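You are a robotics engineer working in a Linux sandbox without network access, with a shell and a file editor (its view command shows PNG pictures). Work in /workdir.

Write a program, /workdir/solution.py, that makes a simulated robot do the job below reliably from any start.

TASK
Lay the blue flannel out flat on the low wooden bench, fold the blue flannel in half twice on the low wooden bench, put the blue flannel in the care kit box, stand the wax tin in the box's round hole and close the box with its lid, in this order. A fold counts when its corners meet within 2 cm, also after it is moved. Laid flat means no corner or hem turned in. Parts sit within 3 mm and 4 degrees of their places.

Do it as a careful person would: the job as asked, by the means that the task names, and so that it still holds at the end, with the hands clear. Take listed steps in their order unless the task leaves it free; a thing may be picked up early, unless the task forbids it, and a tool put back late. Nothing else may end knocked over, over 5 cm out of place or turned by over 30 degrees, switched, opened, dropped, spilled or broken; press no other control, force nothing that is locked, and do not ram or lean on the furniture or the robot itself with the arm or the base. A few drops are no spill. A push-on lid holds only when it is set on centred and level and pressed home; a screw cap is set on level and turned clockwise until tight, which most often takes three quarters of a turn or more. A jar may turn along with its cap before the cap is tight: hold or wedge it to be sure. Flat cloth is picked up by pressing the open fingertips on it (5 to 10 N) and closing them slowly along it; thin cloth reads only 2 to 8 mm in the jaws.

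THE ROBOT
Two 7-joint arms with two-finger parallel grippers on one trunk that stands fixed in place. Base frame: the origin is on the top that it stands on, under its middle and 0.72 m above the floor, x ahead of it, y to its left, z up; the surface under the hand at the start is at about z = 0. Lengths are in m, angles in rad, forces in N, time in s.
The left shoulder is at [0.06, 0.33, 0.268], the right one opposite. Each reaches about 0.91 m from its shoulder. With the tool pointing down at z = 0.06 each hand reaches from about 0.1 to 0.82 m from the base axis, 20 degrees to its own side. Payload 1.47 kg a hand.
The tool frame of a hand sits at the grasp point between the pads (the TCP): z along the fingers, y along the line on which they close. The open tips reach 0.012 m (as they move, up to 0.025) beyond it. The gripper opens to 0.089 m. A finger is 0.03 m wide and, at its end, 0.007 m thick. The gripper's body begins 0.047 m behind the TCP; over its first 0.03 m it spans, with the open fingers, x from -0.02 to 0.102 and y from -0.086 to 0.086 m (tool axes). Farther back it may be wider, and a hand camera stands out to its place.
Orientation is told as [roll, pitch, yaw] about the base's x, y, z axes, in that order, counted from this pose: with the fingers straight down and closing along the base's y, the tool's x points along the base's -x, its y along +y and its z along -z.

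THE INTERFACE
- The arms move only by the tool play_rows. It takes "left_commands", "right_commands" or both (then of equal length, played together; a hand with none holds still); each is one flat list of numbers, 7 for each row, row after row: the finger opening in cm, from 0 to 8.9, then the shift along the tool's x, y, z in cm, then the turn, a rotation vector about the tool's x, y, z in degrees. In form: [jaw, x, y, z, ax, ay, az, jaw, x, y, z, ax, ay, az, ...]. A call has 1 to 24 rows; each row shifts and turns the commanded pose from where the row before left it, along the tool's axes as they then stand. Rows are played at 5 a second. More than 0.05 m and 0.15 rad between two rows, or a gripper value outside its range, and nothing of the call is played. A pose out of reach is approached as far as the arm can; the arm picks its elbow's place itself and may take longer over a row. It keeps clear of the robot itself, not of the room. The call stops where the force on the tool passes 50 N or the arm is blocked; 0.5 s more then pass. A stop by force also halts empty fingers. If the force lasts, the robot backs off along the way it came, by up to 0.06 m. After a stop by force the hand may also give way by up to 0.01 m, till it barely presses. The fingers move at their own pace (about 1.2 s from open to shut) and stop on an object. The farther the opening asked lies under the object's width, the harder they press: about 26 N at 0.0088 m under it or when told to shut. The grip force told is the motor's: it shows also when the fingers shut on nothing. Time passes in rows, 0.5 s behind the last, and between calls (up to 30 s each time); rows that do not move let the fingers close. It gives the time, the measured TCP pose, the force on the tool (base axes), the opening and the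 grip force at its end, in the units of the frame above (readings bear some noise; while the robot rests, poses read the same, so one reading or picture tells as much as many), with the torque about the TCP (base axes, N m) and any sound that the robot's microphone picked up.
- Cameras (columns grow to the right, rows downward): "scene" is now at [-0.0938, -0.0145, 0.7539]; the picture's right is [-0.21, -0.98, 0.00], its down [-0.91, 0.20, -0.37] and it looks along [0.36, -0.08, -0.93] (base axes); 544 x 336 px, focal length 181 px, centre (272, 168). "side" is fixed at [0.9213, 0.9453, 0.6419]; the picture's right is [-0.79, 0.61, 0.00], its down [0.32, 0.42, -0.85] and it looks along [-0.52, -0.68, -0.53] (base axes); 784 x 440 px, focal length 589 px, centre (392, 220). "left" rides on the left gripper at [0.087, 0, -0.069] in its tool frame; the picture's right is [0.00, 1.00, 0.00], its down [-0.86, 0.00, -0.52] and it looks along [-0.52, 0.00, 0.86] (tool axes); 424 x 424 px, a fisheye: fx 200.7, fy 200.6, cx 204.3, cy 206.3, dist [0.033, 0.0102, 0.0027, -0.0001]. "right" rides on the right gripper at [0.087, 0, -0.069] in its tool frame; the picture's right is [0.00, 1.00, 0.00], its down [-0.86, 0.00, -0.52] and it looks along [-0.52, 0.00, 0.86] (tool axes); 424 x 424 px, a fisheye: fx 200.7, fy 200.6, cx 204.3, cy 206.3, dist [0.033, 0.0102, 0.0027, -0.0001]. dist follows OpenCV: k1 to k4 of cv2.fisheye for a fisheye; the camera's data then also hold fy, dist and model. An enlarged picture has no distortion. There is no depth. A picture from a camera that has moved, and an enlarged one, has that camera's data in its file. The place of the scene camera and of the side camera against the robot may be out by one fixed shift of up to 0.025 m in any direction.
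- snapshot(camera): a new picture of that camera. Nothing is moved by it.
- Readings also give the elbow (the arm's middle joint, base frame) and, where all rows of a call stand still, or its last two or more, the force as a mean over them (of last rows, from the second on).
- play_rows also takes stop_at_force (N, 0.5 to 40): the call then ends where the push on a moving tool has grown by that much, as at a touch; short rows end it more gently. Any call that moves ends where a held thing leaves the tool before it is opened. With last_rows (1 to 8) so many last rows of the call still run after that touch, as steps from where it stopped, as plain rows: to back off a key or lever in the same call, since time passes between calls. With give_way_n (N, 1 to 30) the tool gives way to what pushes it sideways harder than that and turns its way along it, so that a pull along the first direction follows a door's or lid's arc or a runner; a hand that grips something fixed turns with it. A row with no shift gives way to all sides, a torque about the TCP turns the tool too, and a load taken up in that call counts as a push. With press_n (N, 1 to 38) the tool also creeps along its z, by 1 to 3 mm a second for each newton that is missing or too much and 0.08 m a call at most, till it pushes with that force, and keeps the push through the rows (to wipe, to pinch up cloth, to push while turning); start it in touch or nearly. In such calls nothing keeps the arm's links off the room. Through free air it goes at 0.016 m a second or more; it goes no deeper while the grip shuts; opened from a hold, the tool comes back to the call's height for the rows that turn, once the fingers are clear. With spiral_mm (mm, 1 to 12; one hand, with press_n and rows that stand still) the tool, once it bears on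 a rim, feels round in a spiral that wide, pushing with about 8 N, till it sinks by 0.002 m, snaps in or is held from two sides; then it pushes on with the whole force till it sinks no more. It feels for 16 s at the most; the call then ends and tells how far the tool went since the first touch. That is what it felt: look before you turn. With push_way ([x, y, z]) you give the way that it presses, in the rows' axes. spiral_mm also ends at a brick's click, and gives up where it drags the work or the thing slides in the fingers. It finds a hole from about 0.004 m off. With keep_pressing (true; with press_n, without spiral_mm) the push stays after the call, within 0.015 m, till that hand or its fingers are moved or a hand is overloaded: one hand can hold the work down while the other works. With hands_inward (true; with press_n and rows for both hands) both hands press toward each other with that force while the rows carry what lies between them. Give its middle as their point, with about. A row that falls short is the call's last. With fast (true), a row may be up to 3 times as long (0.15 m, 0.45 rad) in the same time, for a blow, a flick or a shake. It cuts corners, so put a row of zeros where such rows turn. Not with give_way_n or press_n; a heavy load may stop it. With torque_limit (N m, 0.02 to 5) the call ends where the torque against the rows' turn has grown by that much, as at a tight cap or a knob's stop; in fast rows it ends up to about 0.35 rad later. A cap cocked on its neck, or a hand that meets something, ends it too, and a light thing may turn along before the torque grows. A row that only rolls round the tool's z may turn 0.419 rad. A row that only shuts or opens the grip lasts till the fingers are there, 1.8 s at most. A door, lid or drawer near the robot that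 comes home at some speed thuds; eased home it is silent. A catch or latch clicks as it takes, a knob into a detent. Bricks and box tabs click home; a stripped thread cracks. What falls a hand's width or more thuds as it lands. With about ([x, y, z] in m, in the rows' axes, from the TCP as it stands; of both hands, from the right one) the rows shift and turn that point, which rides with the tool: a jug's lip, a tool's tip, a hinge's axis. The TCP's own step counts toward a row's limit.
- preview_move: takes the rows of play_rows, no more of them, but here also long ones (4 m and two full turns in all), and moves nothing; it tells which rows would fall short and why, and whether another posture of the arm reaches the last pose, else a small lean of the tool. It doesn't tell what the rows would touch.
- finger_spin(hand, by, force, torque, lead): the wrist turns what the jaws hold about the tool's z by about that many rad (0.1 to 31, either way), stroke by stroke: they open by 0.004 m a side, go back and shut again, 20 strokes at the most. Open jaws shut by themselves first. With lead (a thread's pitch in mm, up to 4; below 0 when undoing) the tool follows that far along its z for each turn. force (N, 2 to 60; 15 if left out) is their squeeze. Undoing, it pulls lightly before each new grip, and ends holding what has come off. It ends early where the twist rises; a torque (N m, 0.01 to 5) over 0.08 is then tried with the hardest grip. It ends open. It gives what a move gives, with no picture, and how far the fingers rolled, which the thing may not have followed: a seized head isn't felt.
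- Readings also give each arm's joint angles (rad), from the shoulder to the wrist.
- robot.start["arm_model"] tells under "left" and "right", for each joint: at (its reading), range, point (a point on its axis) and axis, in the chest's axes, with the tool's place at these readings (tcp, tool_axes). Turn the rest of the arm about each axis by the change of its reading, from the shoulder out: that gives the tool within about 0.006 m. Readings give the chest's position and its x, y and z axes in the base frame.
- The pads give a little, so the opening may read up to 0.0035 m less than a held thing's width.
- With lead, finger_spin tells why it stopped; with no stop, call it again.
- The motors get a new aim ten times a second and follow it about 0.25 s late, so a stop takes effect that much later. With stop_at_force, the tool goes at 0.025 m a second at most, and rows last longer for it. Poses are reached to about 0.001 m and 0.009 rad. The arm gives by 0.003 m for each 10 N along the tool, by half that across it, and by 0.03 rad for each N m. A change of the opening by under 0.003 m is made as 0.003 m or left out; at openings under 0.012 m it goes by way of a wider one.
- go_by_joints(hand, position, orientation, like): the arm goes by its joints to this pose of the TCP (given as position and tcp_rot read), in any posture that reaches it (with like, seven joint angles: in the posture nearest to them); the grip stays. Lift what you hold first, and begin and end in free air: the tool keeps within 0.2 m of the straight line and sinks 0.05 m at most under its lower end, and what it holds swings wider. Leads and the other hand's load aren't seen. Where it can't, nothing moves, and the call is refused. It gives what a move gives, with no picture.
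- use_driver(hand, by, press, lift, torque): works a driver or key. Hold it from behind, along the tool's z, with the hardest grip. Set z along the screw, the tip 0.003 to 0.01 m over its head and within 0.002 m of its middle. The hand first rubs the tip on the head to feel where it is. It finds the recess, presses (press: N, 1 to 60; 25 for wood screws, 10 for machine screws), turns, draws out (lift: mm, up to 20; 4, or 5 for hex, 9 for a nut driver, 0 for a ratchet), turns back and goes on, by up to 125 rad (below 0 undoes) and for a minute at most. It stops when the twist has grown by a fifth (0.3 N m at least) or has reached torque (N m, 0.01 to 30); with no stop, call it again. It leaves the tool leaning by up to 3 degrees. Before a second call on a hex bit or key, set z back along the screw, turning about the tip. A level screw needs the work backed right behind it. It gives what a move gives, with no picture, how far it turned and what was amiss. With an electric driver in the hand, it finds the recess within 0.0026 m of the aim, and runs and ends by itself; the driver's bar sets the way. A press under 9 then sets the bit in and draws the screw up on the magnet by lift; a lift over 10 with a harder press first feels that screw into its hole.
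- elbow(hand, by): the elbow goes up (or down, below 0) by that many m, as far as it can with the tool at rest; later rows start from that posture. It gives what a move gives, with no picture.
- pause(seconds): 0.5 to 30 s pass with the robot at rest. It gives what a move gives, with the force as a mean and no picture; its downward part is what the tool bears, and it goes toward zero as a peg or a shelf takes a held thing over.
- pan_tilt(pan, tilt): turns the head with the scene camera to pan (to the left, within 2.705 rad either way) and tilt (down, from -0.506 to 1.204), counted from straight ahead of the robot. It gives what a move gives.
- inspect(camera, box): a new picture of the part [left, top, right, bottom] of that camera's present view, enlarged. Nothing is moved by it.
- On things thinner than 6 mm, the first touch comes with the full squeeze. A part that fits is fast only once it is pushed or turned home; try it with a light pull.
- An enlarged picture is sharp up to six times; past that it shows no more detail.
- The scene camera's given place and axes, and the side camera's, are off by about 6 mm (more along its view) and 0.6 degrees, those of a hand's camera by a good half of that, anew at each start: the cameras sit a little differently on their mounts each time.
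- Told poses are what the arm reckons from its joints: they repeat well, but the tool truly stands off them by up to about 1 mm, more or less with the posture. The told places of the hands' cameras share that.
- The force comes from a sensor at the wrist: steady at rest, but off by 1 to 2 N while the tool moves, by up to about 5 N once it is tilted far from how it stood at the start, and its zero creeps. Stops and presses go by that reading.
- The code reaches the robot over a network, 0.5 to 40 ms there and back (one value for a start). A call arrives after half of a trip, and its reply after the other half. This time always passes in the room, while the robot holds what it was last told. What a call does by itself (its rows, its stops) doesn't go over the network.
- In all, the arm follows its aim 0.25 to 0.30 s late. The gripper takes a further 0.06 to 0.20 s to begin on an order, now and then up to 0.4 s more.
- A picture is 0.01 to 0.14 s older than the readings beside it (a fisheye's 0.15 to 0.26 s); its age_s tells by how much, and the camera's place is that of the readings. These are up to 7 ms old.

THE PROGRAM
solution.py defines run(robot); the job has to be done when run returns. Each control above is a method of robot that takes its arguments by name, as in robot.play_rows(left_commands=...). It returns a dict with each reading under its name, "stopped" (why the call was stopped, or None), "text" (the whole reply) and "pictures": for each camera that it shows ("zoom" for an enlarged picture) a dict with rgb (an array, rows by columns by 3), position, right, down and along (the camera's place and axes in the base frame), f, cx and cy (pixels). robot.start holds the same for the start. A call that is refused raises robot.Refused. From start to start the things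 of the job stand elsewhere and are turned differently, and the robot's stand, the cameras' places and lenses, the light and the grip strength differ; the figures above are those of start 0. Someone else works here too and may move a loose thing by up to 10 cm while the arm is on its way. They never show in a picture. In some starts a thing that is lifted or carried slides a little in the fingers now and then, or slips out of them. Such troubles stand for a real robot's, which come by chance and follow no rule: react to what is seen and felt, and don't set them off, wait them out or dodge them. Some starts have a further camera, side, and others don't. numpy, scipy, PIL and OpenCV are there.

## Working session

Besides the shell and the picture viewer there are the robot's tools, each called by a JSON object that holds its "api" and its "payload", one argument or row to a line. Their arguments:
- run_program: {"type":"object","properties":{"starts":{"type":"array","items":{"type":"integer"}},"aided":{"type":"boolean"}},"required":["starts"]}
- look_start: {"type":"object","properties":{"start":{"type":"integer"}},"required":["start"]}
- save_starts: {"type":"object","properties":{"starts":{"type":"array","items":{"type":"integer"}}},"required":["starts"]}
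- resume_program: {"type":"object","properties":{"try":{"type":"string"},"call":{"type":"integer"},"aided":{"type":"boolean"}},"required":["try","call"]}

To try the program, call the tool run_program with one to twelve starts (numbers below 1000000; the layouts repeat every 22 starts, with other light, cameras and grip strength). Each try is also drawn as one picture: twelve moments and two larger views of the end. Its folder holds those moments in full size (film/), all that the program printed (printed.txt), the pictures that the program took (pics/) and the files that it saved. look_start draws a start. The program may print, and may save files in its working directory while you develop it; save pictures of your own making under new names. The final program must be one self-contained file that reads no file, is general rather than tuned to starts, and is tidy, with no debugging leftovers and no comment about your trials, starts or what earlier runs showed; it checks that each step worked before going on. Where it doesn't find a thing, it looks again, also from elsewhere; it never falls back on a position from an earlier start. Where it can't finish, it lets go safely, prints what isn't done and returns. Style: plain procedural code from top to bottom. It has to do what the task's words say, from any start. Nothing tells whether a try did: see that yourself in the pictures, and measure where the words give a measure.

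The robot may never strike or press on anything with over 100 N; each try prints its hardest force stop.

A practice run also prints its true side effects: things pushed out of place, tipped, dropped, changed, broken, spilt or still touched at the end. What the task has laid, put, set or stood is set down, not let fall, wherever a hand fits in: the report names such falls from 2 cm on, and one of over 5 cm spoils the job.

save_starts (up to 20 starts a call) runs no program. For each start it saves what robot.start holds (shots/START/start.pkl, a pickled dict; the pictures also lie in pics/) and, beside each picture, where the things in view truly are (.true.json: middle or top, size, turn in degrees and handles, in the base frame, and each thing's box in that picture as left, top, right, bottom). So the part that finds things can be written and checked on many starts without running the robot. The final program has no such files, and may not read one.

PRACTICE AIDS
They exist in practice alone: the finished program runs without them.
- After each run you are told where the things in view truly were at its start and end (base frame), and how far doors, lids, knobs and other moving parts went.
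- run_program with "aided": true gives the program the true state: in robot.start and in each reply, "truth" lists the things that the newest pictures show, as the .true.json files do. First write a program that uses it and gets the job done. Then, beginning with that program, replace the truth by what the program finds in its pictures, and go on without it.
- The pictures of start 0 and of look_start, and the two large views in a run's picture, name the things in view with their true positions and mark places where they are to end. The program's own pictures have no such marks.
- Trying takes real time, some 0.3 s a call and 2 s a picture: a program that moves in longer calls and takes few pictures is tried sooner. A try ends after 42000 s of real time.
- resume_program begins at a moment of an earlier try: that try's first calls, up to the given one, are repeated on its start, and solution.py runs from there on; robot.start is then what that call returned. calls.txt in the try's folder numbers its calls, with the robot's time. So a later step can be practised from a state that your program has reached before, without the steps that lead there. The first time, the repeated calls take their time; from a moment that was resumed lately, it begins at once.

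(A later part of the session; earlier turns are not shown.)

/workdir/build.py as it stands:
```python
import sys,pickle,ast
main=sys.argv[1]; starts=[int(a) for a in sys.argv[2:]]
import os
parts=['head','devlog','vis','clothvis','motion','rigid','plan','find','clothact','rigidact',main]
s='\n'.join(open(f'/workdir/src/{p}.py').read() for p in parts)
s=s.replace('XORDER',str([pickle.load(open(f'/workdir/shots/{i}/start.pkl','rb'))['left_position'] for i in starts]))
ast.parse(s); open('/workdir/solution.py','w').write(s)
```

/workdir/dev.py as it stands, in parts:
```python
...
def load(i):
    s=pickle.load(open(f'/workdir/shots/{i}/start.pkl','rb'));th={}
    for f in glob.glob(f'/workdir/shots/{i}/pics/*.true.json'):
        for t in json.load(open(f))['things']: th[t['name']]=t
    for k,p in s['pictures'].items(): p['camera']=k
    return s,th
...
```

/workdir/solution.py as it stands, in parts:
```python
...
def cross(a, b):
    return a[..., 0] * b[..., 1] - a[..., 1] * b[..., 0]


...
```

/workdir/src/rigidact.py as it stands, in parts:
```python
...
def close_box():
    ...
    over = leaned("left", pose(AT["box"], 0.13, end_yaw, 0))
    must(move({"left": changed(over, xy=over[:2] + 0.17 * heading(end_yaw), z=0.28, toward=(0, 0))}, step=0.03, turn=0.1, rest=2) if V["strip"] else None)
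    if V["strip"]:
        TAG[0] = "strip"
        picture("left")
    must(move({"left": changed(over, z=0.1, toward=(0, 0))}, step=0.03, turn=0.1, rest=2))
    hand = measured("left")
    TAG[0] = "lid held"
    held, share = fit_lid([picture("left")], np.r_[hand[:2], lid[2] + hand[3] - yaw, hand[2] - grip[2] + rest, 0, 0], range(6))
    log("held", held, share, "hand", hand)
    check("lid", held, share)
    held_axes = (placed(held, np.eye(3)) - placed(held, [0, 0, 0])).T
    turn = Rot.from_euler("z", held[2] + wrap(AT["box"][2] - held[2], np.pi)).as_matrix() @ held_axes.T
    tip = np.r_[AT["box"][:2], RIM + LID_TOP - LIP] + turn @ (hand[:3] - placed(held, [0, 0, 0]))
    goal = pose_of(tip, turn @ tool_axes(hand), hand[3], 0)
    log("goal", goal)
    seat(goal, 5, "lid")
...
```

```bash
cd /workdir; cat > mock.py <<'E'
"""Kinematic stand-in for the robot with a crude renderer: lets all code paths run and checks row limits."""
import sys,pickle,numpy as np,glob,json,os,cv2
from scipy.spatial.transform import Rotation as Rot
R0=np.diag([-1.,1,-1])
rng=np.random.default_rng(0)
TEX=1+0.12*cv2.GaussianBlur(rng.normal(size=(1600,1600)),(0,0),2)*5
def H(a): return np.array([np.cos(a),np.sin(a)])
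def rect(c,yaw,a,b): u,v=H(yaw)*a/2,H(yaw+np.pi/2)*b/2; return np.array([u+v,v-u,-u-v,u-v])+c[:2]
class Mock:
    class Refused(Exception): pass
    def __init__(s,i):
        s.start=pickle.load(open(f'/workdir/shots/{i}/start.pkl','rb')); th={}
        for f in glob.glob(f'/workdir/shots/{i}/pics/*.true.json'):
            for t in json.load(open(f))['things']: th[t['name']]=t
        s.r={k:v for k,v in s.start.items() if k!='pictures'}
        s.box=np.r_[np.array(th['care kit box inside']['top'][:2])+[-.0248,.0248],np.pi/4,0]
        s.lid=np.r_[th['maple box lid']['centre'][:2],np.radians(th['maple box lid']['yaw']),0]; s.tin=np.r_[th['red wax tin']['centre'][:2],0,0]
        oc=np.array(th['blue flannel']['own_corners'])[:,:2]; d=oc[2]-oc[3]; n=np.array([d[1],-d[0]])/np.linalg.norm(d)*0.13
        s.cloth=np.array([oc[3]+n,oc[2]+n,oc[2],oc[3]]); s.own=None; s.held=None; s.cam=s.start['pictures']['left']; s.tell(); s.start['truth']=s.r['truth']; s.start['pictures']={}
    def tell(s):
        oc=np.c_[s.cloth if s.own is None else s.own,[0]*4]
        s.r['truth']=[dict(name='blue flannel',own_corners=oc.tolist(),centre=[*s.cloth.mean(0),0],top_z=.01,lies_open=.99)]+[dict(name=n,centre=[*p[:2],p[3]],yaw=np.degrees(p[2]),tilt=0) for n,p in(('care kit box',s.box),('maple box lid',s.lid),('red wax tin',s.tin))]
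    def pose(s,h): return np.array(s.r[h+'_position']),Rot.from_euler('xyz',s.r[h+'_tcp_rot']).as_matrix()@R0
    def play_rows(s,fast=False,**k):
        s.r['stopped']=None
        for h in('left','right'):
            if h+'_commands' not in k: continue
            rows=np.array(k[h+'_commands']).reshape(-1,7); assert len(rows)<=24
            p,R=s.pose(h); q=list(s.r[h+'_joint angles']); sh=np.array([.06,.33 if h=='left' else -.33]); q[2]=0
            for r in rows:
                m=3 if fast else 1
                assert np.linalg.norm(r[1:4])<=5*m and np.radians(np.linalg.norm(r[4:]))<=.15*m and 0<=r[0]<=8.9,r
                a0=np.arctan2(*(p[:2]-sh)[::-1]); dp=R@r[1:4]/100; p=p+dp;R=R@Rot.from_rotvec(r[4:],degrees=True).as_matrix()
                q[6]+=(-np.radians(r[6])-(np.arctan2(*(p[:2]-sh)[::-1])-a0))*(1 if h=='left' else -1)
                w=p-0.0*R[:,2]-0.3*R[:,2]; d=np.linalg.norm([np.linalg.norm(w[:2]-sh)-0.076,w[2]-0.321])
                if d>0.655 or abs(q[6])>3.05: print('  !! out of range',h,p.round(3),round(d,3),round(q[6],2))
                if h=='left':
                    if s.held is not None: s.held+=[dp[0],dp[1],-np.radians(r[6]),dp[2]]
                    if r[0]>0.1: s.held=None
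                    elif s.held is None:
                        for t in(s.tin,s.lid):
                            if np.linalg.norm(t[:2]-p[:2])<.01 and p[2]<t[3]+.05: s.held=t
            s.r[h+'_position']=list(p);s.r[h+'_tcp_rot']=list(Rot.from_matrix(R@R0).as_euler('xyz'));s.r[h+'_joint angles']=q
            s.r[h+'_grip_width']=max(rows[-1,0]/100,.0025) if s.held is None or h=='right' else (.051 if s.held is s.tin else .02);s.r[h+'_grasp_force']=25
        s.r['clock']+=len(rows)*.2+.5
        return dict(s.r,pictures={})
    def go_by_joints(s,hand,**k): s.r[hand+'_joint angles']=list(s.r[hand+'_joint angles']); s.r[hand+'_joint angles'][2]=0; return dict(s.r,pictures={})
    def pause(s,seconds): return dict(s.r,pictures={})
    def camera(s,h):
        p,R=s.pose(h); al=np.array([-.52,0,.854]); return dict(s.cam,position=p+R@[.087,0,-.069],right=R[:,1],along=R@al,down=R@np.cross(al,[0,1,0]))
    def render(s,c):
        eye,d=s.g['rays'](c,np.stack(np.meshgrid(np.arange(424.),np.arange(424.)),-1),np.zeros(6)); d[...,2]=np.minimum(d[...,2],-1e-3)
        at=lambda z:(eye+d*((z-eye[2])/d[...,2:]))[...,:2]
        def loc(p,z): q=at(z+p[3])-p[:2]; return q@H(p[2]),q@H(p[2]+np.pi/2)
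        ij=((at(0)+.5)*1000).astype(int)%1600; im=TEX[ij[...,0],ij[...,1]][...,None]*np.array([160,120,90.])
        u,v=loc(s.box,.005); ins=(abs(u)<.106)&(abs(v)<.141); im[ins]=(65,80,65); im[ins&(v>.065)]=(130,75,55)
        u,v=loc(s.box,.01); im[(abs(u)<.106)&(abs(v-.103)<.038)&(np.hypot(u,v-.104)>.027)]=(225,185,115)
        q=at(.002); e=np.roll(s.cloth,-1,0)-s.cloth; cr=np.array([e[k,0]*(q[...,1]-s.cloth[k,1])-e[k,1]*(q[...,0]-s.cloth[k,0]) for k in range(4)])
        im[(cr>0).all(0)|(cr<0).all(0)]=(70,120,190)
        for z in np.linspace(0.005,.044,12):
            u,v=loc(s.box,z); o=np.maximum(abs(u)-.106,abs(v)-.141); im[(o<0)&(o>-.006)]=(130,75,55)
        u,v=loc(s.tin,.031); im[np.hypot(u,v)<.026]=(130,120,115)
        u,v=loc(s.lid,.01); im[(abs(u)<.106)&(abs(v)<.141)]=(225,185,115)
        u,v=loc(s.lid,.025); im[np.hypot(u,v)<.01]=(170,120,20)
        s.tell(); return dict(c,rgb=np.clip(cv2.GaussianBlur(im,(0,0),.7),0,255).astype(np.uint8))
    def snapshot(s,camera): p=s.render(s.camera(camera)); return dict(s.r,pictures={camera:p})
    def inspect(s,camera,box):
        assert min(box)>=0 and max(box)<=424,box
        c=s.camera(camera); _,d=s.g['rays'](c,np.array([[(box[0]+box[2])/2,(box[1]+box[3])/2]]),np.zeros(6)); al=d[0]; ri=np.cross(c['down'],al); ri/=np.linalg.norm(ri)
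        p=s.render(dict(position=c['position'],along=al,right=ri,down=np.cross(al,ri),f=212/np.tan((box[2]-box[0])/400),cx=212,cy=212)); return dict(s.r,pictures={'zoom':p})
def hook(g,m):
    def after(name,f):
        o=g[name]
        def w(*a,**k): r=o(*a,**k); f(r,*a); m.tell(); return r
        g[name]=w
    AT=g['AT']; ang=g['angle_of']
    def sp(r,tips,first,plan): m.cloth=rect(plan['centre'],ang(plan['along']),.295,.295)
    def fo(r,points,way,opening,middle,*a): m.cloth=rect(middle,ang(way),.148,.296 if len(points)==2 else .15)
    def bo(r,*a): m.cloth=rect(m.box[:2]+.035*H(-np.pi/4),m.box[2],.15,.15)
    def dr(r,*a): m.cloth=m.cloth+AT['flannel']-m.cloth.mean(0)
    after('spread',sp); after('fold',fo); after('into_box',bo); after('draw_out',dr)
if __name__=='__main__':
    for i in sys.argv[1:]:
        os.makedirs('/tmp/mock'+i,exist_ok=True);os.chdir('/tmp/mock'+i)
        if os.path.exists('log.txt'): os.remove('log.txt')
        g={};exec(compile(open('/workdir/solution.py').read(),'/workdir/solution.py','exec'),g);m=Mock(int(i));m.g=g;hook(g,m);g['run'](m);print(i,'clock',round(m.r['clock']))
E
time python3 mock.py 6 2>&1 | cut -c1-250; tail -30 /tmp/mock6/log.txt | cut -c1-200
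```

```text
0 0.0 0.7 True 0 0.136 0.05 0.05 0 0
draw pair23 l2.5 pair23 l2.5 r2.5 span292 flat[295 295 295 295 417 417] o0.99 z10
 pair01h r2.5 l2.5 span292 flat[295 295 295 295 417 417] o0.99 z10
 smooth[295 295 295 295 417 417] o0.99 z10
 l2.5/r2.5 fold1[148 148 296 296 331 331] o0.99 z10
 l2.5 fold2[148 148 150 150 211 211] o0.99 z10
 l2.5 boxed[150 150 150 150 212 212] o0.99 z10
 tin touch-4.0 tin off 0.4 lid touch-4.0 lid off 0.4 z44.2 real 13
6 clock 227
[ 186.2    10] rough [ 0.1579 -0.057   0.031 ] 0.3478926
[ 186.2    10] fit [ 0.157  -0.0561  0.      0.031   0.      0.    ] 40 40 bias -0.01 scatter 0.07
[ 186.2    10] check tin tin share 1.00 err mm [-0.  -0.1] deg 0.0 z 0.031 [0. 0.] true [np.float64(0.157), np.float64(-0.056), np.float64(0.0)] 0
[ 186.2    10] fit [ 0.157 -0.056  0.     0.031  0.     0.   ] 40 40 bias -0.06 scatter 0.06
[ 186.2    10] check tin tin close share 1.00 err mm [0. 0.] deg 0.0 z 0.031 [0. 0.] true [np.float64(0.157), np.float64(-0.056), np.float64(0.0)] 0
[ 190.0    10] grasped left [ 0.157  -0.056   0.013  -3.4844 -0.      0.      0.    ] F [0.1, 0.1, 0.1] w 0.051 25 q [-0.771, -0.379, 0, 2.051, 0.079, 1.464, np.float64(0.9031849905665035)]
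[ 194.2    11] rough [0.7238 0.2161 0.015 ] 0.7670145
[ 194.2    11] fit [0.7214 0.2186 0.7852 0.044  0.     0.    ] 176 176 bias 0.0 scatter 0.5
[ 194.2    11] check box box share 0.89 err mm [ 0.2 -0.2] deg -0.0 z 0.044 [0. 0.] true [np.float64(0.7212), np.float64(0.2188), np.float64(0.0)] 0
[ 195.7    11] fit [0.6476 0.2922 0.     0.01   0.     0.    ] 40 40 bias 0.61 scatter 0.61
[ 195.7    11] hole [0.6476 0.2922 0.     0.01   0.     0.    ] 1.0 from box [0.6479 0.2922 0.01  ]
[ 200.6    11] tin touch -0.0040 left [ 0.6476  0.2922  0.014  -3.9273 -0.      0.      0.    ] F [0.1, 0.1, 0.1] w 0.051 25 q [-0.771, -0.379, 0, 2.051, 0.079, 1.464, np.float64(-0.8001483021843326)]
[ 204.3    11] fit [0.6474 0.292  0.     0.036  0.     0.    ] 40 40 bias -0.61 scatter 0.61
[ 204.3    11] check tin tin stood share 1.00 err mm [-0.3 -0.3] deg 0.0 z 0.036 [0. 0.] true [np.float64(0.6476470126295288), np.float64(0.2922481354939241), np.float64(0.0009996672511164905)] 0
[ 206.2    11] rough [0.7239 0.2161 0.015 ] 0.7857102
[ 206.2    12] fit [0.7212 0.2187 0.7853 0.044  0.     0.    ] 176 176 bias 0.01 scatter 0.34
[ 206.2    12] check box box share 0.97 err mm [ 0.  -0.1] deg -0.0 z 0.044 [0. 0.] true [np.float64(0.7212), np.float64(0.2188), np.float64(0.0)] 0
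[ 208.9    12] rough [ 0.3075 -0.2085  0.01  ] 0.304141
[ 208.9    12] fit [ 0.31   -0.2059  2.7402  0.01    0.      0.    ] 88 88 bias 0.26 scatter 0.27
[ 208.9    12] check lid lid share 1.00 err mm [-0.   0.1] deg 0.0 z 0.01 [0. 0.] true [np.float64(0.31), np.float64(-0.206), np.float64(0.0)] 0
[ 210.2    12] fit [ 0.3101 -0.2061  2.7404  0.01    0.      0.    ] 58 58 bias 0.13 scatter 0.13
[ 210.2    12] check lid lid close share 1.00 err mm [ 0.1 -0.1] deg 0.0 z 0.01 [0. 0.] true [np.float64(0.31), np.float64(-0.206), np.float64(0.0)] 0
[ 213.3    12] grasped left [ 0.3101 -0.2061  0.015  -3.543  -0.      0.      0.    ] F [0.1, 0.1, 0.1] w 0.02 25 q [-0.771, -0.379, 0, 2.051, 0.079, 1.464, np.float64(0.6542677158171673)]
[ 220.1    13] fit [ 0.7213  0.2186  3.927   0.0951 -0.0014  0.001 ] 30 30 bias 0.01 scatter 0.05
[ 220.1    13] held [ 0.7213  0.2186  3.927   0.0951 -0.0014  0.001 ] 1.0 hand [ 0.7212  0.2187  0.1    -2.3563 -0.      0.      0.    ]
[ 220.1    13] check lid lid held share 1.00 err mm [ 0.2 -0.2] deg 0.0 z 0.0951 [-0.0014  0.001 ] true [np.float64(0.7210931237955203), np.float64(0.2187626232728183), np.float64(0.08499864076014445)
[ 220.1    13] goal [ 0.7212  0.2188  0.0529 -2.3563 -0.0017 -0.0003  0.    ]
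[ 223.5    13] lid touch -0.0040 left [ 0.7212  0.2188  0.0489 -2.3563 -0.0017 -0.0003  0.    ] F [0.1, 0.1, 0.1] w 0.02 25 q [-0.771, -0.379, 0, 2.051, 0.079, 1.464, np.float64(0.8732296894558055)]
[ 227.2    13] fit [0.7212 0.2191 0.7854 0.0442 0.0007 0.0028] 88 88 bias 0.01 scatter 0.2
[ 227.2    13] check lid lid on share 1.00 err mm [0.2 0.2] deg 0.0 z 0.0442 [0.0007 0.0028] true [np.float64(0.7210129400553018), np.float64(0.21894670551419554), np.float64(0.033888518292134275)] 0
real	0m13.324s
user	0m13.376s
sys	0m0.349s
```

```bash
cd /workdir; sed -i 's/hand\[2\] - grip\[2\] + rest, 0, 0\], range(6))/hand[2] - grip[2] + rest, 0, 0])/' src/rigidact.py; python3 build.py e6 6 9 14 15 16 17 18 19 20 21 0 7; nproc; for i in 6 9 14 15 16 17 18 19 20 21 0 7; do (OMP_NUM_THREADS=1 python3 mock.py $i > /tmp/m$i.txt 2>&1 &) ; done; sleep 100; for i in 6 9 14 15 16 17 18 19 20 21 0 7; do grep -v "^ *\(l2\|smooth\)" /tmp/m$i.txt | sed 's/flat\[.*//; s/tin touch.*//' | tr '\n' ' ' | cut -c1-300; echo; grep -h "work place\|gap to" /tmp/mock$i/log.txt | cut -c16- | awk '{printf "%s | ", $0}' | sed -E 's/([0-9]\.[0-9]{3})[0-9]+/\1/g'; echo; done
```

```text
2
0 0.0 0.7 True 0 0.136 0.05 0.05 0 0 draw pair23 l2.5 pair23 l2.5 r2.5 span292   pair01h r2.5 l2.5 span292    6 clock 227 

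gap to lid -0.001 | work place [0.37 0.17] 45.0 room 0.025 arms 0.041 | work place [0.37 0.17] 45.0 room 0.025 arms 0.041 | work place [0.37 0.17] 45.0 room 0.025 arms 0.041 | 
1 0.006 0.7 False 0 0.136 0.06 0.05 0 1 draw pair23 l2.5 pair23 l2.5 r2.5 span292    9 clock 197 

gap to lid -0.001 | work place [0.36 0.18] 45.0 room 0.027 arms 0.027 | work place [0.36 0.18] 45.0 room 0.027 arms 0.027 | 
2 -0.004 1.5 True 0 0.136 0.05 0.05 3 0 draw pair23 l2.5 pair23 l2.5 r2.5 span292   pair01h r2.5 l2.5 span292    14 clock 229 

gap to lid -0.003 | work place [0.38 0.16] 45.0 room 0.025 arms 0.055 | work place [0.38 0.16] 45.0 room 0.025 arms 0.055 | work place [0.38 0.16] 45.0 room 0.025 arms 0.055 | 
3 0.0 1.5 False 1 0.136 0.06 0.05 3 1 draw pair23 l2.5 no pair   no pair   no pair   no pair   not flat  15 clock 105 

gap to lid -0.001 | work place [0.39 0.18] 45.0 room 0.008 arms 0.046 | work place [0.39 0.18] 45.0 room 0.008 arms 0.046 | work place [0.39 0.18] 45.0 room 0.008 arms 0.046 | work place [0.39 0.18] 45.0 room 0.008 arms 0.046 | work place [0.39 0.18] 45.0 room 0.008 arms 0.046 | 
4 0.006 0.7 True 1 0.136 0.05 0.05 0 0 pair23 l2.5 r2.5 span292   pair01h r2.5 l2.5 span292    16 clock 206 

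gap to lid 0.162 | work place [0.36 0.16] 45.0 room 0.044 arms 0.043 | work place [0.36 0.16] 45.0 room 0.044 arms 0.043 | 
5 -0.004 0.7 False 1 0.136 0.06 0.05 0 1 pair23 l2.5 r2.5 span292    17 clock 174 

gap to lid 0.041 | work place [0.38 0.17] 45.0 room 0.023 arms 0.047 | 
6 0.0 1.5 True 0 0.136 0.05 0.05 3 0 pair23 l2.5 r2.5 span292   pair01h r2.5 l2.5 span292    18 clock 206 

gap to lid 0.117 | work place [0.36 0.12] 37.5 room 0.067 arms 0.051 | work place [0.36 0.12] 37.5 room 0.067 arms 0.051 | 
7 0.006 1.5 False 0 0.136 0.06 0.05 3 1 pair23 l2.5 r2.5 span292    19 clock 176 

gap to lid 0.143 | work place [0.36 0.12] 37.5 room 0.068 arms 0.051 | 
8 -0.004 0.7 True 0 0.136 0.05 0.05 0 0 draw pair23 l2.5 pair23 l2.5 r2.5 span292   pair01h r2.5 l2.5 span292    20 clock 226 

gap to lid -0.002 | work place [0.36 0.12] 45.0 room 0.019 arms 0.049 | work place [0.36 0.12] 45.0 room 0.019 arms 0.049 | work place [0.36 0.12] 45.0 room 0.019 arms 0.049 | 
9 0.0 0.7 False 1 0.136 0.06 0.05 0 1 pair23 l2.5 r2.5 span292    21 clock 173 

gap to lid 0.083 | work place [0.36 0.13] 45.0 room 0.065 arms 0.050 | 
10 0.006 1.5 True 1 0.136 0.05 0.05 3 0 pair23 l2.5 r2.5 span292   pair01h r2.5 l2.5 span292    0 clock 204 

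gap to lid 0.124 | work place [0.36 0.08] 45.0 room 0.050 arms 0.029 | work place [0.36 0.08] 45.0 room 0.050 arms 0.029 | 
11 -0.004 1.5 False 1 0.136 0.06 0.05 3 1 pair23 l2.5 r2.5 span292    7 clock 174 

gap to lid 0.098 | work place [0.36 0.13] 45.0 room 0.061 arms 0.050 | 
```

```bash
cd /workdir; ls; wc -l src/*.py solution.py; ls runs
```

```text
build.py
dev.py
geo.py
m.py
mock.py
ov.py
pics
runs
shots
solution.py
src
start0
t_fold.py
tools_ov.py
v
    90 src/base.py
   256 src/clothact.py
   125 src/clothvis.py
    57 src/devlog.py
    45 src/e1.py
    30 src/e2.py
   108 src/e3.py
    20 src/e4.py
   155 src/e5.py
    92 src/e6.py
    93 src/find.py
    22 src/head.py
   256 src/motion.py
    61 src/plan.py
   194 src/rigid.py
   120 src/rigidact.py
   125 src/vis.py
  1411 solution.py
  3260 total
003_start4
004_start1
004_start20
004_start6
004_start9
005_start2
006_start0
006_start1
006_start10
006_start11
006_start12
006_start13
006_start2
006_start3
006_start4
006_start5
006_start7
006_start8
007_start0
007_start1
007_start10
007_start11
007_start12
007_start13
007_start2
007_start3
007_start4
007_start5
007_start7
007_start8
```

```bash
cd /workdir; cat src/head.py src/devlog.py src/motion.py src/e6.py
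```

```text
from itertools import combinations, product

import cv2
import numpy as np
from scipy.ndimage import gaussian_filter1d, map_coordinates, maximum_filter1d
from scipy.optimize import least_squares
from scipy.spatial.transform import Rotation as Rot

HALF_PX = 0.5
HANDS = ("left", "right")
SHOULDER = {"left": np.array([0.06, 0.33]), "right": np.array([0.06, -0.33])}
FINGERS_DOWN = np.diag([-1.0, 1.0, -1.0])
TIP = 0.025                      # the shut fingertips lie this far beyond the TCP
OPEN = 0.089
SIDE = 0.295                     # of the square flannel

ROBOT = {}                       # the robot and its newest readings
JAW = {"left": OPEN, "right": OPEN}


class Trouble(Exception):
    """A step that could not be finished."""

import pickle, time, traceback
np.set_printoptions(precision=4, suppress=True, linewidth=200)
EVENTS = []
TAG = [""]
T0 = time.time()

def log(*a):
    with open("log.txt", "a") as f:
        print(f"[{ROBOT.get('clock', 0):6.1f} {time.time() - T0:5.0f}]", *a, file=f)

def note_picture(pic):
    EVENTS.append({"tag": TAG[0], "camera": pic["camera"], "position": pic["position"], "cx": pic["cx"], "clock": ROBOT["clock"], "truth": ROBOT.get("truth"),
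                   "mount": {k: v.copy() for k, v in MOUNT.items()}, "pose": {h: measured(h) for h in HANDS}})
    pickle.dump(EVENTS, open("events.pkl", "wb"))

def truth(name):
    for e in [ROBOT] + EVENTS[::-1] + [ROBOT["robot"].start]:
        for t in e.get("truth") or []:
            if t["name"] == name:
                return t

def show(tag, *hands):
    for h in hands or HANDS:
        log(tag, h, measured(h), "F", ROBOT[h + "_wrist_force"], "w", ROBOT[h + "_grip_width"], ROBOT[h + "_grasp_force"], "q", ROBOT[h + "_joint angles"])

def spy(tag, point, size=0.2):
    start = ROBOT["robot"].start["pictures"]
    if "side" not in start:
        return
    TAG[0] = tag
    pic = start["side"]
    u, v = project(pic, point)
    r = size * pic["f"] / np.linalg.norm(point - pic["position"])
    box = np.clip([u - r, v - r * 0.56, u + r, v + r * 0.56], 0, [784, 440, 784, 440])
    if box[2] - box[0] > 20 and box[3] - box[1] > 10:
        picture("side", box)
    t = truth("blue flannel")
    log(tag, "true", t["own_corners"], t["top_z"], t["lies_open"])

STAT = []
V = {}

def check(name, place, share):
    t = truth({"box": "care kit box", "lid": "maple box lid", "tin": "red wax tin"}[name])
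    if t:
        log("check", name, TAG[0], "share %.2f" % share, "err mm", ((place[:2] - t["centre"][:2]) * 1000).round(1), "deg", np.degrees(wrap(place[2] - np.radians(t["yaw"]), np.pi)).round(1) * (name != "tin"),
            "z", place[3].round(4), place[4:], "true", t["centre"], t["tilt"])

def cloth_stat(tag, view=None):
    t = truth("blue flannel")
    if t:
        oc = np.array(t["own_corners"])
        d = np.sort(np.linalg.norm(oc[:, None] - oc[None], axis=-1)[np.triu_indices(4, 1)])
        log(tag, "true", t["own_corners"], t["lies_open"], t["top_z"])
        STAT.append("%s%s o%.2f z%.0f\n" % (tag, (d * 1000).round().astype(int), t["lies_open"], t["top_z"] * 1000))
        return d, t["lies_open"]

# ---------------------------------------------------------------- moving
# A pose is [x, y, z, yaw, lean x, lean y, opening]: the place of the shut fingertips, the unwrapped turn about the
# vertical, a lean as a level rotation vector, and the finger opening.

STILL = np.array([0.002, 0.002, 0.002, 0.02, 0.02, 0.02, 0.001])


def call(name, **arguments):
    reply = getattr(ROBOT["robot"], name)(**arguments)
    ROBOT.update(reply)
    return reply


def heading(angle):
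    return np.array([np.cos(angle), np.sin(angle)])


def angle_of(v):
    return np.arctan2(v[..., 1], v[..., 0])


def wrap(angle, period=2 * np.pi):
    return (angle + period / 2) % period - period / 2


def left_of(v):
    return np.stack([-v[..., 1], v[..., 0]], -1)


def pose(xy, z, yaw, jaw, toward=(0.0, 0.0)):
    """toward: the level direction that the wrist leans to, as long as the lean in rad."""
    return np.array([xy[0], xy[1], z, yaw, -toward[1], toward[0], jaw], float)


def tool_axes(p):
    return (Rot.from_rotvec([p[4], p[5], 0]) * Rot.from_euler("z", p[3])).as_matrix() @ FINGERS_DOWN


def pose_of(tip, axes, about, jaw):
    """The pose of fingertips with these tool axes, its yaw within half a turn of about."""
    lean = np.cross([0, 0, 1.0], -axes[:, 2])
    lean = unit(lean) * np.arctan2(np.linalg.norm(lean), -axes[2, 2])
    upright = Rot.from_rotvec(-lean).as_matrix() @ axes @ FINGERS_DOWN
    return np.r_[tip, about + wrap(angle_of(upright[:2, 0]) - about), lean[:2], jaw]


def measured(hand):
    axes = Rot.from_euler("xyz", ROBOT[hand + "_tcp_rot"]).as_matrix() @ FINGERS_DOWN
    tip = np.array(ROBOT[hand + "_position"]) + TIP * axes[:, 2]
    wrist = ROBOT[hand + "_joint angles"][6] * (1 if hand == "left" else -1)
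    return pose_of(tip, axes, angle_of(tip[:2] - SHOULDER[hand]) - np.pi + wrist, JAW[hand])


def width(hand):
    return ROBOT[hand + "_grip_width"]


def changed(p, xy=None, z=None, yaw=None, jaw=None, toward=None):
    return pose(p[:2] if xy is None else xy, p[2] if z is None else z, p[3] if yaw is None else yaw,
                p[6] if jaw is None else jaw, (p[5], -p[4]) if toward is None else toward)


def play(tracks, **options):
    """Plays rows of poses, one list for each hand that moves."""
    rows = {}
    for hand, track in tracks.items():
        track = [measured(hand)] + list(track)
        axes = [tool_axes(p) for p in track]
        tcp = [p[:3] - TIP * a[:, 2] for p, a in zip(track, axes)]
        rows[hand] = [[np.clip(track[k + 1][6], 0, OPEN) * 100, *(axes[k].T @ (tcp[k + 1] - tcp[k]) * 100),
                       *Rot.from_matrix(axes[k].T @ axes[k + 1]).as_rotvec(degrees=True)] for k in range(len(track) - 1)]
    for first in range(0, len(rows[hand]), 24):
        part = {hand: np.round(r[first:first + 24], 4) for hand, r in rows.items()}
        reply = call("play_rows", **{hand + "_commands": r.ravel().tolist() for hand, r in part.items()}, **options)
        JAW.update({hand: r[-1, 0] / 100 for hand, r in part.items()})
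        if reply["stopped"]:
            log("stopped", reply["stopped"])
            return reply["stopped"]
    for hand, track in tracks.items():
        if np.linalg.norm((measured(hand) - track[-1])[:3]) > 0.012 and "press_n" not in options:
            log("fell short", hand, track[-1], reply["text"])
            return "the %s hand fell short" % hand
    return None


def move(paths, step=0.04, turn=0.13, jaw_step=1.0, rest=0, **options):
    """Moves one hand or both through the given poses in straight lines; tells why it was stopped, if it was."""
    paths = {hand: np.vstack([measured(hand), path]) for hand, path in paths.items()}
    tracks = {hand: [] for hand in paths}
    steps = np.broadcast_to(step, len(next(iter(paths.values()))) - 1)
    for k, length in enumerate(steps):
        count = 1
        for path in paths.values():
            d = path[k + 1] - path[k]
            count = max(count, np.linalg.norm(d[:3]) / length, np.linalg.norm(d[3:6]) / turn, abs(d[6]) / jaw_step)
        count = int(np.ceil(count - 1e-6))
        for hand, path in paths.items():
            tracks[hand] += list(np.linspace(path[k], path[k + 1], count + 1)[1:])
    return play({hand: track + track[-1:] * rest for hand, track in tracks.items()}, **options)


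def segment_gap(a, b, c, d):
    """Distance between the segments ab and cd; below zero where they cross."""
    def to_segment(p, s, t):
        along = np.clip(((p - s) * (t - s)).sum(-1) / (((t - s) ** 2).sum(-1) + 1e-12), 0, 1)
        return np.linalg.norm(p - s - along[..., None] * (t - s), axis=-1)
    gap = np.minimum(np.minimum(to_segment(a, c, d), to_segment(b, c, d)), np.minimum(to_segment(c, a, b), to_segment(d, a, b)))
    crossing = (cross(b - a, c - a) * cross(b - a, d - a) < 0) & (cross(d - c, a - c) * cross(d - c, b - c) < 0)
    return np.where(crossing, -gap, gap)


def reach_room(hand, xy):
    """How far inside its upright working range a hand is at this place."""
    other = SHOULDER["right" if hand == "left" else "left"]
    out = np.linalg.norm(xy - SHOULDER[hand], axis=-1)
    return np.minimum(np.minimum(0.71 - out, out - 0.25), np.minimum(np.linalg.norm(xy - other, axis=-1), np.linalg.norm(xy, axis=-1)) - 0.16)


def pair_room(left, right):
    apart = segment_gap(SHOULDER["left"], left, SHOULDER["right"], right) - 0.10
    return np.minimum(np.minimum(reach_room("left", left), reach_room("right", right)), apart)


def hand_balls(hand, p):
    """Balls that enclose a hand and its forearm: centres and radii."""
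    linkage = 0.025 + p[6] / 2
    local = np.array([[0, 0, -0.015, 0.02], [0, linkage, -0.06, 0.02], [0, -linkage, -0.06, 0.02], [0, 0.02, -0.1, 0.04],
                      [0, -0.02, -0.1, 0.04], [0, 0.02, -0.14, 0.04], [0, -0.02, -0.14, 0.04], [0, 0, -0.2, 0.047], [0, 0, -0.26, 0.05],
                      [0.094, 0, -0.11, 0.025], [0.06, 0, -0.135, 0.015], [-0.036, 0, -0.125, 0.023]])
    centres = p[:3] + local[:, :3] @ tool_axes(p).T
    back = np.r_[SHOULDER[hand], 0.55] - centres[8]
    forearm = centres[8] + np.outer([0.076, 0.15, 0.22, 0.29], unit(back))
    return np.vstack([centres, forearm]), np.r_[local[:, 3], [0.058] * 4]


def hands_gap(left, right):
    (a, ra), (b, rb) = hand_balls("left", left), hand_balls("right", right)
    return (np.linalg.norm(a[:, None] - b[None], axis=-1) - ra[:, None] - rb[None]).min()


def way_gap(left, right):
    """The least gap between the hands along two paths that are followed together."""
    return min(hands_gap(a, b) for k in range(len(left) - 1)
               for a, b in zip(np.linspace(left[k], left[k + 1], 9), np.linspace(right[k], right[k + 1], 9)))


def wrist_room(hand, path):
    """How far the wrist stays from the ends of its turn along a path."""
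    path = np.atleast_2d(path)
    return (3.05 - np.abs(path[:, 3] - angle_of(path[:, :2] - SHOULDER[hand]) + np.pi)).min()


def leaned(hand, p):
    """The pose with the wrist leaned toward the shoulder as far as the reach asks."""
    out = p[:2] - SHOULDER[hand]
    short = np.linalg.norm(out) - (0.056 + np.sqrt(0.649**2 - (p[2] + 0.004) ** 2))
    return p if short <= 0 else changed(p, toward=-unit(out) * min(short / 0.24, 0.6))


def turned(path, by):
    return np.asarray(path) + [0, 0, 0, by, 0, 0, 0]


def best_turn(hand, path, period=np.pi):
    """The path with the hand turned by whole periods so that the wrist has room and least to turn."""
    now = measured(hand)[3]
    choices = [turned(path, k * period) for k in range(-8, 9)]
    return min(choices, key=lambda c: abs(np.atleast_2d(c)[0, 3] - now) - 30 * min(wrist_room(hand, c) - 0.4, 0))


def best_turns(paths):
    """As best_turn for two hands, which also have to keep clear of each other; None where they can't."""
    choices = {hand: [c for c in (turned(paths[hand], k * np.pi) for k in range(-5, 6)) if wrist_room(hand, c) > 0] for hand in HANDS}
    best, least = None, np.inf
    for left, right in product(choices["left"], choices["right"]):
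        gap = way_gap(left, right)
        cost = -300 * min(gap - 0.025, 0) + sum(abs(c[0, 3] - measured(hand)[3]) - 20 * min(wrist_room(hand, c) - 0.4, 0)
                                                for hand, c in zip(HANDS, (left, right)))
        if gap > 0.004 and cost < least:
            best, least = {"left": left, "right": right}, cost
    return best


def within_turn(hand, xy, yaw):
    toward = angle_of(xy - SHOULDER[hand])
    return np.clip(yaw, toward - 5.6, toward - 0.65)


def parked(hand, now):
    xy = SHOULDER[hand] + 0.33 * heading(-0.6 if hand == "right" else 0.45)
    return pose(xy, 0.2, within_turn(hand, xy, now[3]), now[6])


def travel(goals, rest=0):
    """Brings empty hands to new poses, well above the bench and clear of each other."""
    now = {hand: measured(hand) for hand in HANDS}
    goal = {hand: np.asarray(goals.get(hand, now[hand])) for hand in HANDS}
    aside = {hand: parked(hand, now[hand]) for hand in HANDS}
    ready = {hand: parked(hand, goal[hand]) for hand in HANDS}
    routes = [([goal["left"]], [goal["right"]])]
    if len(goals) == 1:
        routes += [tuple([aside[hand], ready[hand], goal[hand]] if hand in goals else [now[hand]] * 3 for hand in HANDS)]
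    else:
        routes += [([goal["left"], goal["left"]], [ready["right"], goal["right"]]),
                   ([now["left"], goal["left"], goal["left"]], [aside["right"], ready["right"], goal["right"]]),
                   ([aside["left"], ready["left"], goal["left"], goal["left"]], [aside["right"], ready["right"], ready["right"], goal["right"]])]
    ends = min(hands_gap(now["left"], now["right"]), hands_gap(goal["left"], goal["right"]))
    left, right = max(routes, key=lambda r: min(way_gap([now["left"]] + r[0], [now["right"]] + r[1]), 0.03, ends - 0.002))
    paths = {hand: path for hand, path in zip(HANDS, (left, right)) if (np.abs(np.array(path) - now[hand]) > STILL).any()}
    stopped = paths and move(paths, step=0.07, turn=0.35, rest=rest, fast=True)
    if stopped:
        raise Trouble("a hand was stopped on its way: " + stopped)


def straighten(limit=0.6):
    """Brings the elbow of an arm that has drifted sideways back over the line from the shoulder to the hand."""
    for hand, sign in zip(HANDS, (-1, 1)):
        joints = ROBOT[hand + "_joint angles"]
        if abs(joints[2]) > limit:
            travel({h: parked(h, measured(h)) for h in HANDS})
            p = measured(hand)
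            out = angle_of(p[:2] - SHOULDER[hand])
            like = [sign * out, -0.45, 0, 2.5, 0, 1.1, sign * (out - p[3] - np.pi)]
            call("go_by_joints", hand=hand, position=ROBOT[hand + "_position"], orientation=ROBOT[hand + "_tcp_rot"], like=like)
            log("straightened", hand, joints, like, ROBOT[hand + "_joint angles"], p, measured(hand))


def picture(camera, box=None):
    reply = call("snapshot", camera=camera) if box is None else call("inspect", camera=camera, box=[int(v) for v in box])
    pic = dict(reply["pictures"][camera if box is None else "zoom"], camera=camera)
    note_picture(pic)
    return pic


def enlarged(pic, points):
    """A new, enlarged picture of the part of a camera's present view that holds these points."""
    uv = project(pic, points)
    size = np.clip(np.ptp(uv, axis=0).max(), 72, 420)
    corner = np.clip((uv.min(0) + uv.max(0) - size) / 2, 0, 423 - size)
    return picture(pic["camera"], [*corner, *(corner.astype(int) + int(size))])


def look_pose(xy, height, yaw, ahead=None, aside=0.0, jaw=OPEN):
    """The pose that holds the hand's camera at this height with the place that far ahead of it and to its left."""
    ahead = 0.13 * height if ahead is None else ahead
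    return pose(xy + (0.087 - ahead) * heading(yaw) - aside * left_of(heading(yaw)), height - 0.094, yaw, jaw)


def look_down(xy, height, yaw=None, **offsets):
    """A picture from the left hand above a place, with the right hand out of the way."""
    xy = np.asarray(xy, float)[:2]
    yaw = within_turn("left", xy, measured("left")[3] if yaw is None else yaw)
    jaw = JAW["left"] and OPEN
    travel({"left": leaned("left", look_pose(xy, height, yaw, jaw=jaw, **offsets)), "right": parked("right", measured("right"))}, rest=2)
    return picture("left")

ORDER = XORDER

def free_hands():
    for hand in HANDS:
        if JAW[hand] == 0 and holds(hand):
            move({hand: changed(measured(hand), z=0.008)}, step=0.02, stop_at_force=6)
    let_go(HANDS, 0.07)

def true_pair(view, used, hem):
    t = truth("blue flannel")
    found = tips_of(view)
    tips = []
    for k in range(4):
        c = np.array(t["own_corners"][k])
        near = min(found, key=lambda tip: np.linalg.norm(tip["point"] - c[:2]))
        off = np.linalg.norm(near["point"] - c[:2])
        cost = off * 100 * (off > 0.006) + max(abs(near["angle"] - 88) - 10, 0) / 15 + near["creased"] * 10 + 0.3 * (k in used)
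        tips.append({"k": k, "cost": cost, "point": c[:2], "inward": near["inward"] if off < 0.015 else unit(view["centre"] - c[:2])})
    log("costs", [round(t["cost"], 2) for t in tips])
    pairs = [(tips[k], tips[(k + d) % 4]) for k in range(4) for d in (1, -1)]
    pairs = [(2, 3)] if not used else [(a["k"], b["k"]) for a, b in sorted(pairs, key=lambda p: p[0]["cost"] + p[1]["cost"] - 3 * pair_room(p[0]["point"], p[1]["point"])) if pair_room(a["point"], b["point"]) > -0.01]
    for a, b in pairs:
        pair = {"left": dict(tips[a]), "right": dict(tips[b])}
        d = tips[b]["point"] - tips[a]["point"]
        if hem and np.linalg.norm(d) > 0.265:
            pair["left"]["hem"], pair["right"]["hem"] = unit(d), -unit(d)
        if used and min(finger_room(corner_grip(t, 0, 0.04, 0.016)) for t in pair.values()) < 0.002:
            continue
        first = "left" if not used or tips[a]["cost"] < tips[b]["cost"] else "right"
        plan = spread_plan(pair, view["centre"], first)
        if plan:
            STAT.append("pair%d%d%s" % (a, b, "h" * ("hem" in pair["left"])))
            return pair, first, plan
    raise Trouble("no pair")

def cloth_part(k):
    view = see_flannel(0.33, "heap")
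    gaps = np.array([shapes_gap(p[None] + rectangle((0, 0), 0, (0.001, 0.001)), things()[1]) for p in view["outline"][::3]])
    log("gap to lid", gaps.min())
    if gaps.min() < 0.012:
        STAT.append("draw")
        draw_out(true_pair(view, [], False)[0]["left"], view["outline"][::3][gaps.argmin()])
        locate("lid")
        view = see_flannel(0.39, "drawn")
        circle_flannel(view["outline"])
    used, good = [], 0
    for attempt in range(4):
        try:
            tips, first, plan = true_pair(view, used, attempt > 0)
            used = [tips[h]["k"] for h in HANDS]
            spread(tips, first, plan)
        except Trouble as e:
            STAT.append(str(e)[:60])
            free_hands()
        view = see_flannel(0.39, "flat")
        d, o = cloth_stat("flat")
        if attempt == 0 and V["twice"]:
            continue
        if d[0] > 0.24 and o > 0.85:
            c = corners_of(view)
            for pair in ((0, 2), (1, 3)) if V["diag"] else max([((0, 1), (2, 3)), ((1, 2), (3, 0))], key=lambda ps: min(max(pair_room(c[a], c[b]), pair_room(c[b], c[a])) for a, b in ps)):
                smooth(c, pair)
            view = see_flannel(0.39, "smooth")
            d, o = cloth_stat("smooth")
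            if d[0] > 0.275:
                break
    else:
        raise Trouble("not flat")
    fold_first(corners_of(view))
    view = see_flannel(0.37, "fold1"); cloth_stat("fold1")
    way = fold_second(corners_of(view))
    locate("box")
    view = see_flannel(0.25, "fold2"); cloth_stat("fold2")
    into_box(corners_of(view), way)
    see_flannel(0.27, "boxed"); cloth_stat("boxed")

def run(robot):
    ROBOT.update(robot.start, robot=robot)
    k = int(np.argmin(np.linalg.norm(np.array(ORDER) - robot.start["left_position"], axis=1)))
    V.update(hem=(0.0, 0.006, -0.004)[k % 3], taut=(0.7, 1.5)[k // 2 % 2], twice=k % 2 == 0, diag=k // 3 % 2, hang=0.136, open2=(0.05, 0.06)[k % 2], end=0.05, boxpress=(0, 3)[k // 2 % 2], strip=k % 2)
    log(k, V); print(k, *V.values())
    for part in (survey, lambda: cloth_part(k), stand_tin, close_box):
        try:
            part()
        except Trouble as e:
            STAT.append(str(e)[:100]); log(traceback.format_exc())
            free_hands()
        except Exception:
            log(traceback.format_exc()); STAT.append(traceback.format_exc()[-120:])
            free_hands()
    print(*STAT, "real", round(time.time() - T0))
```

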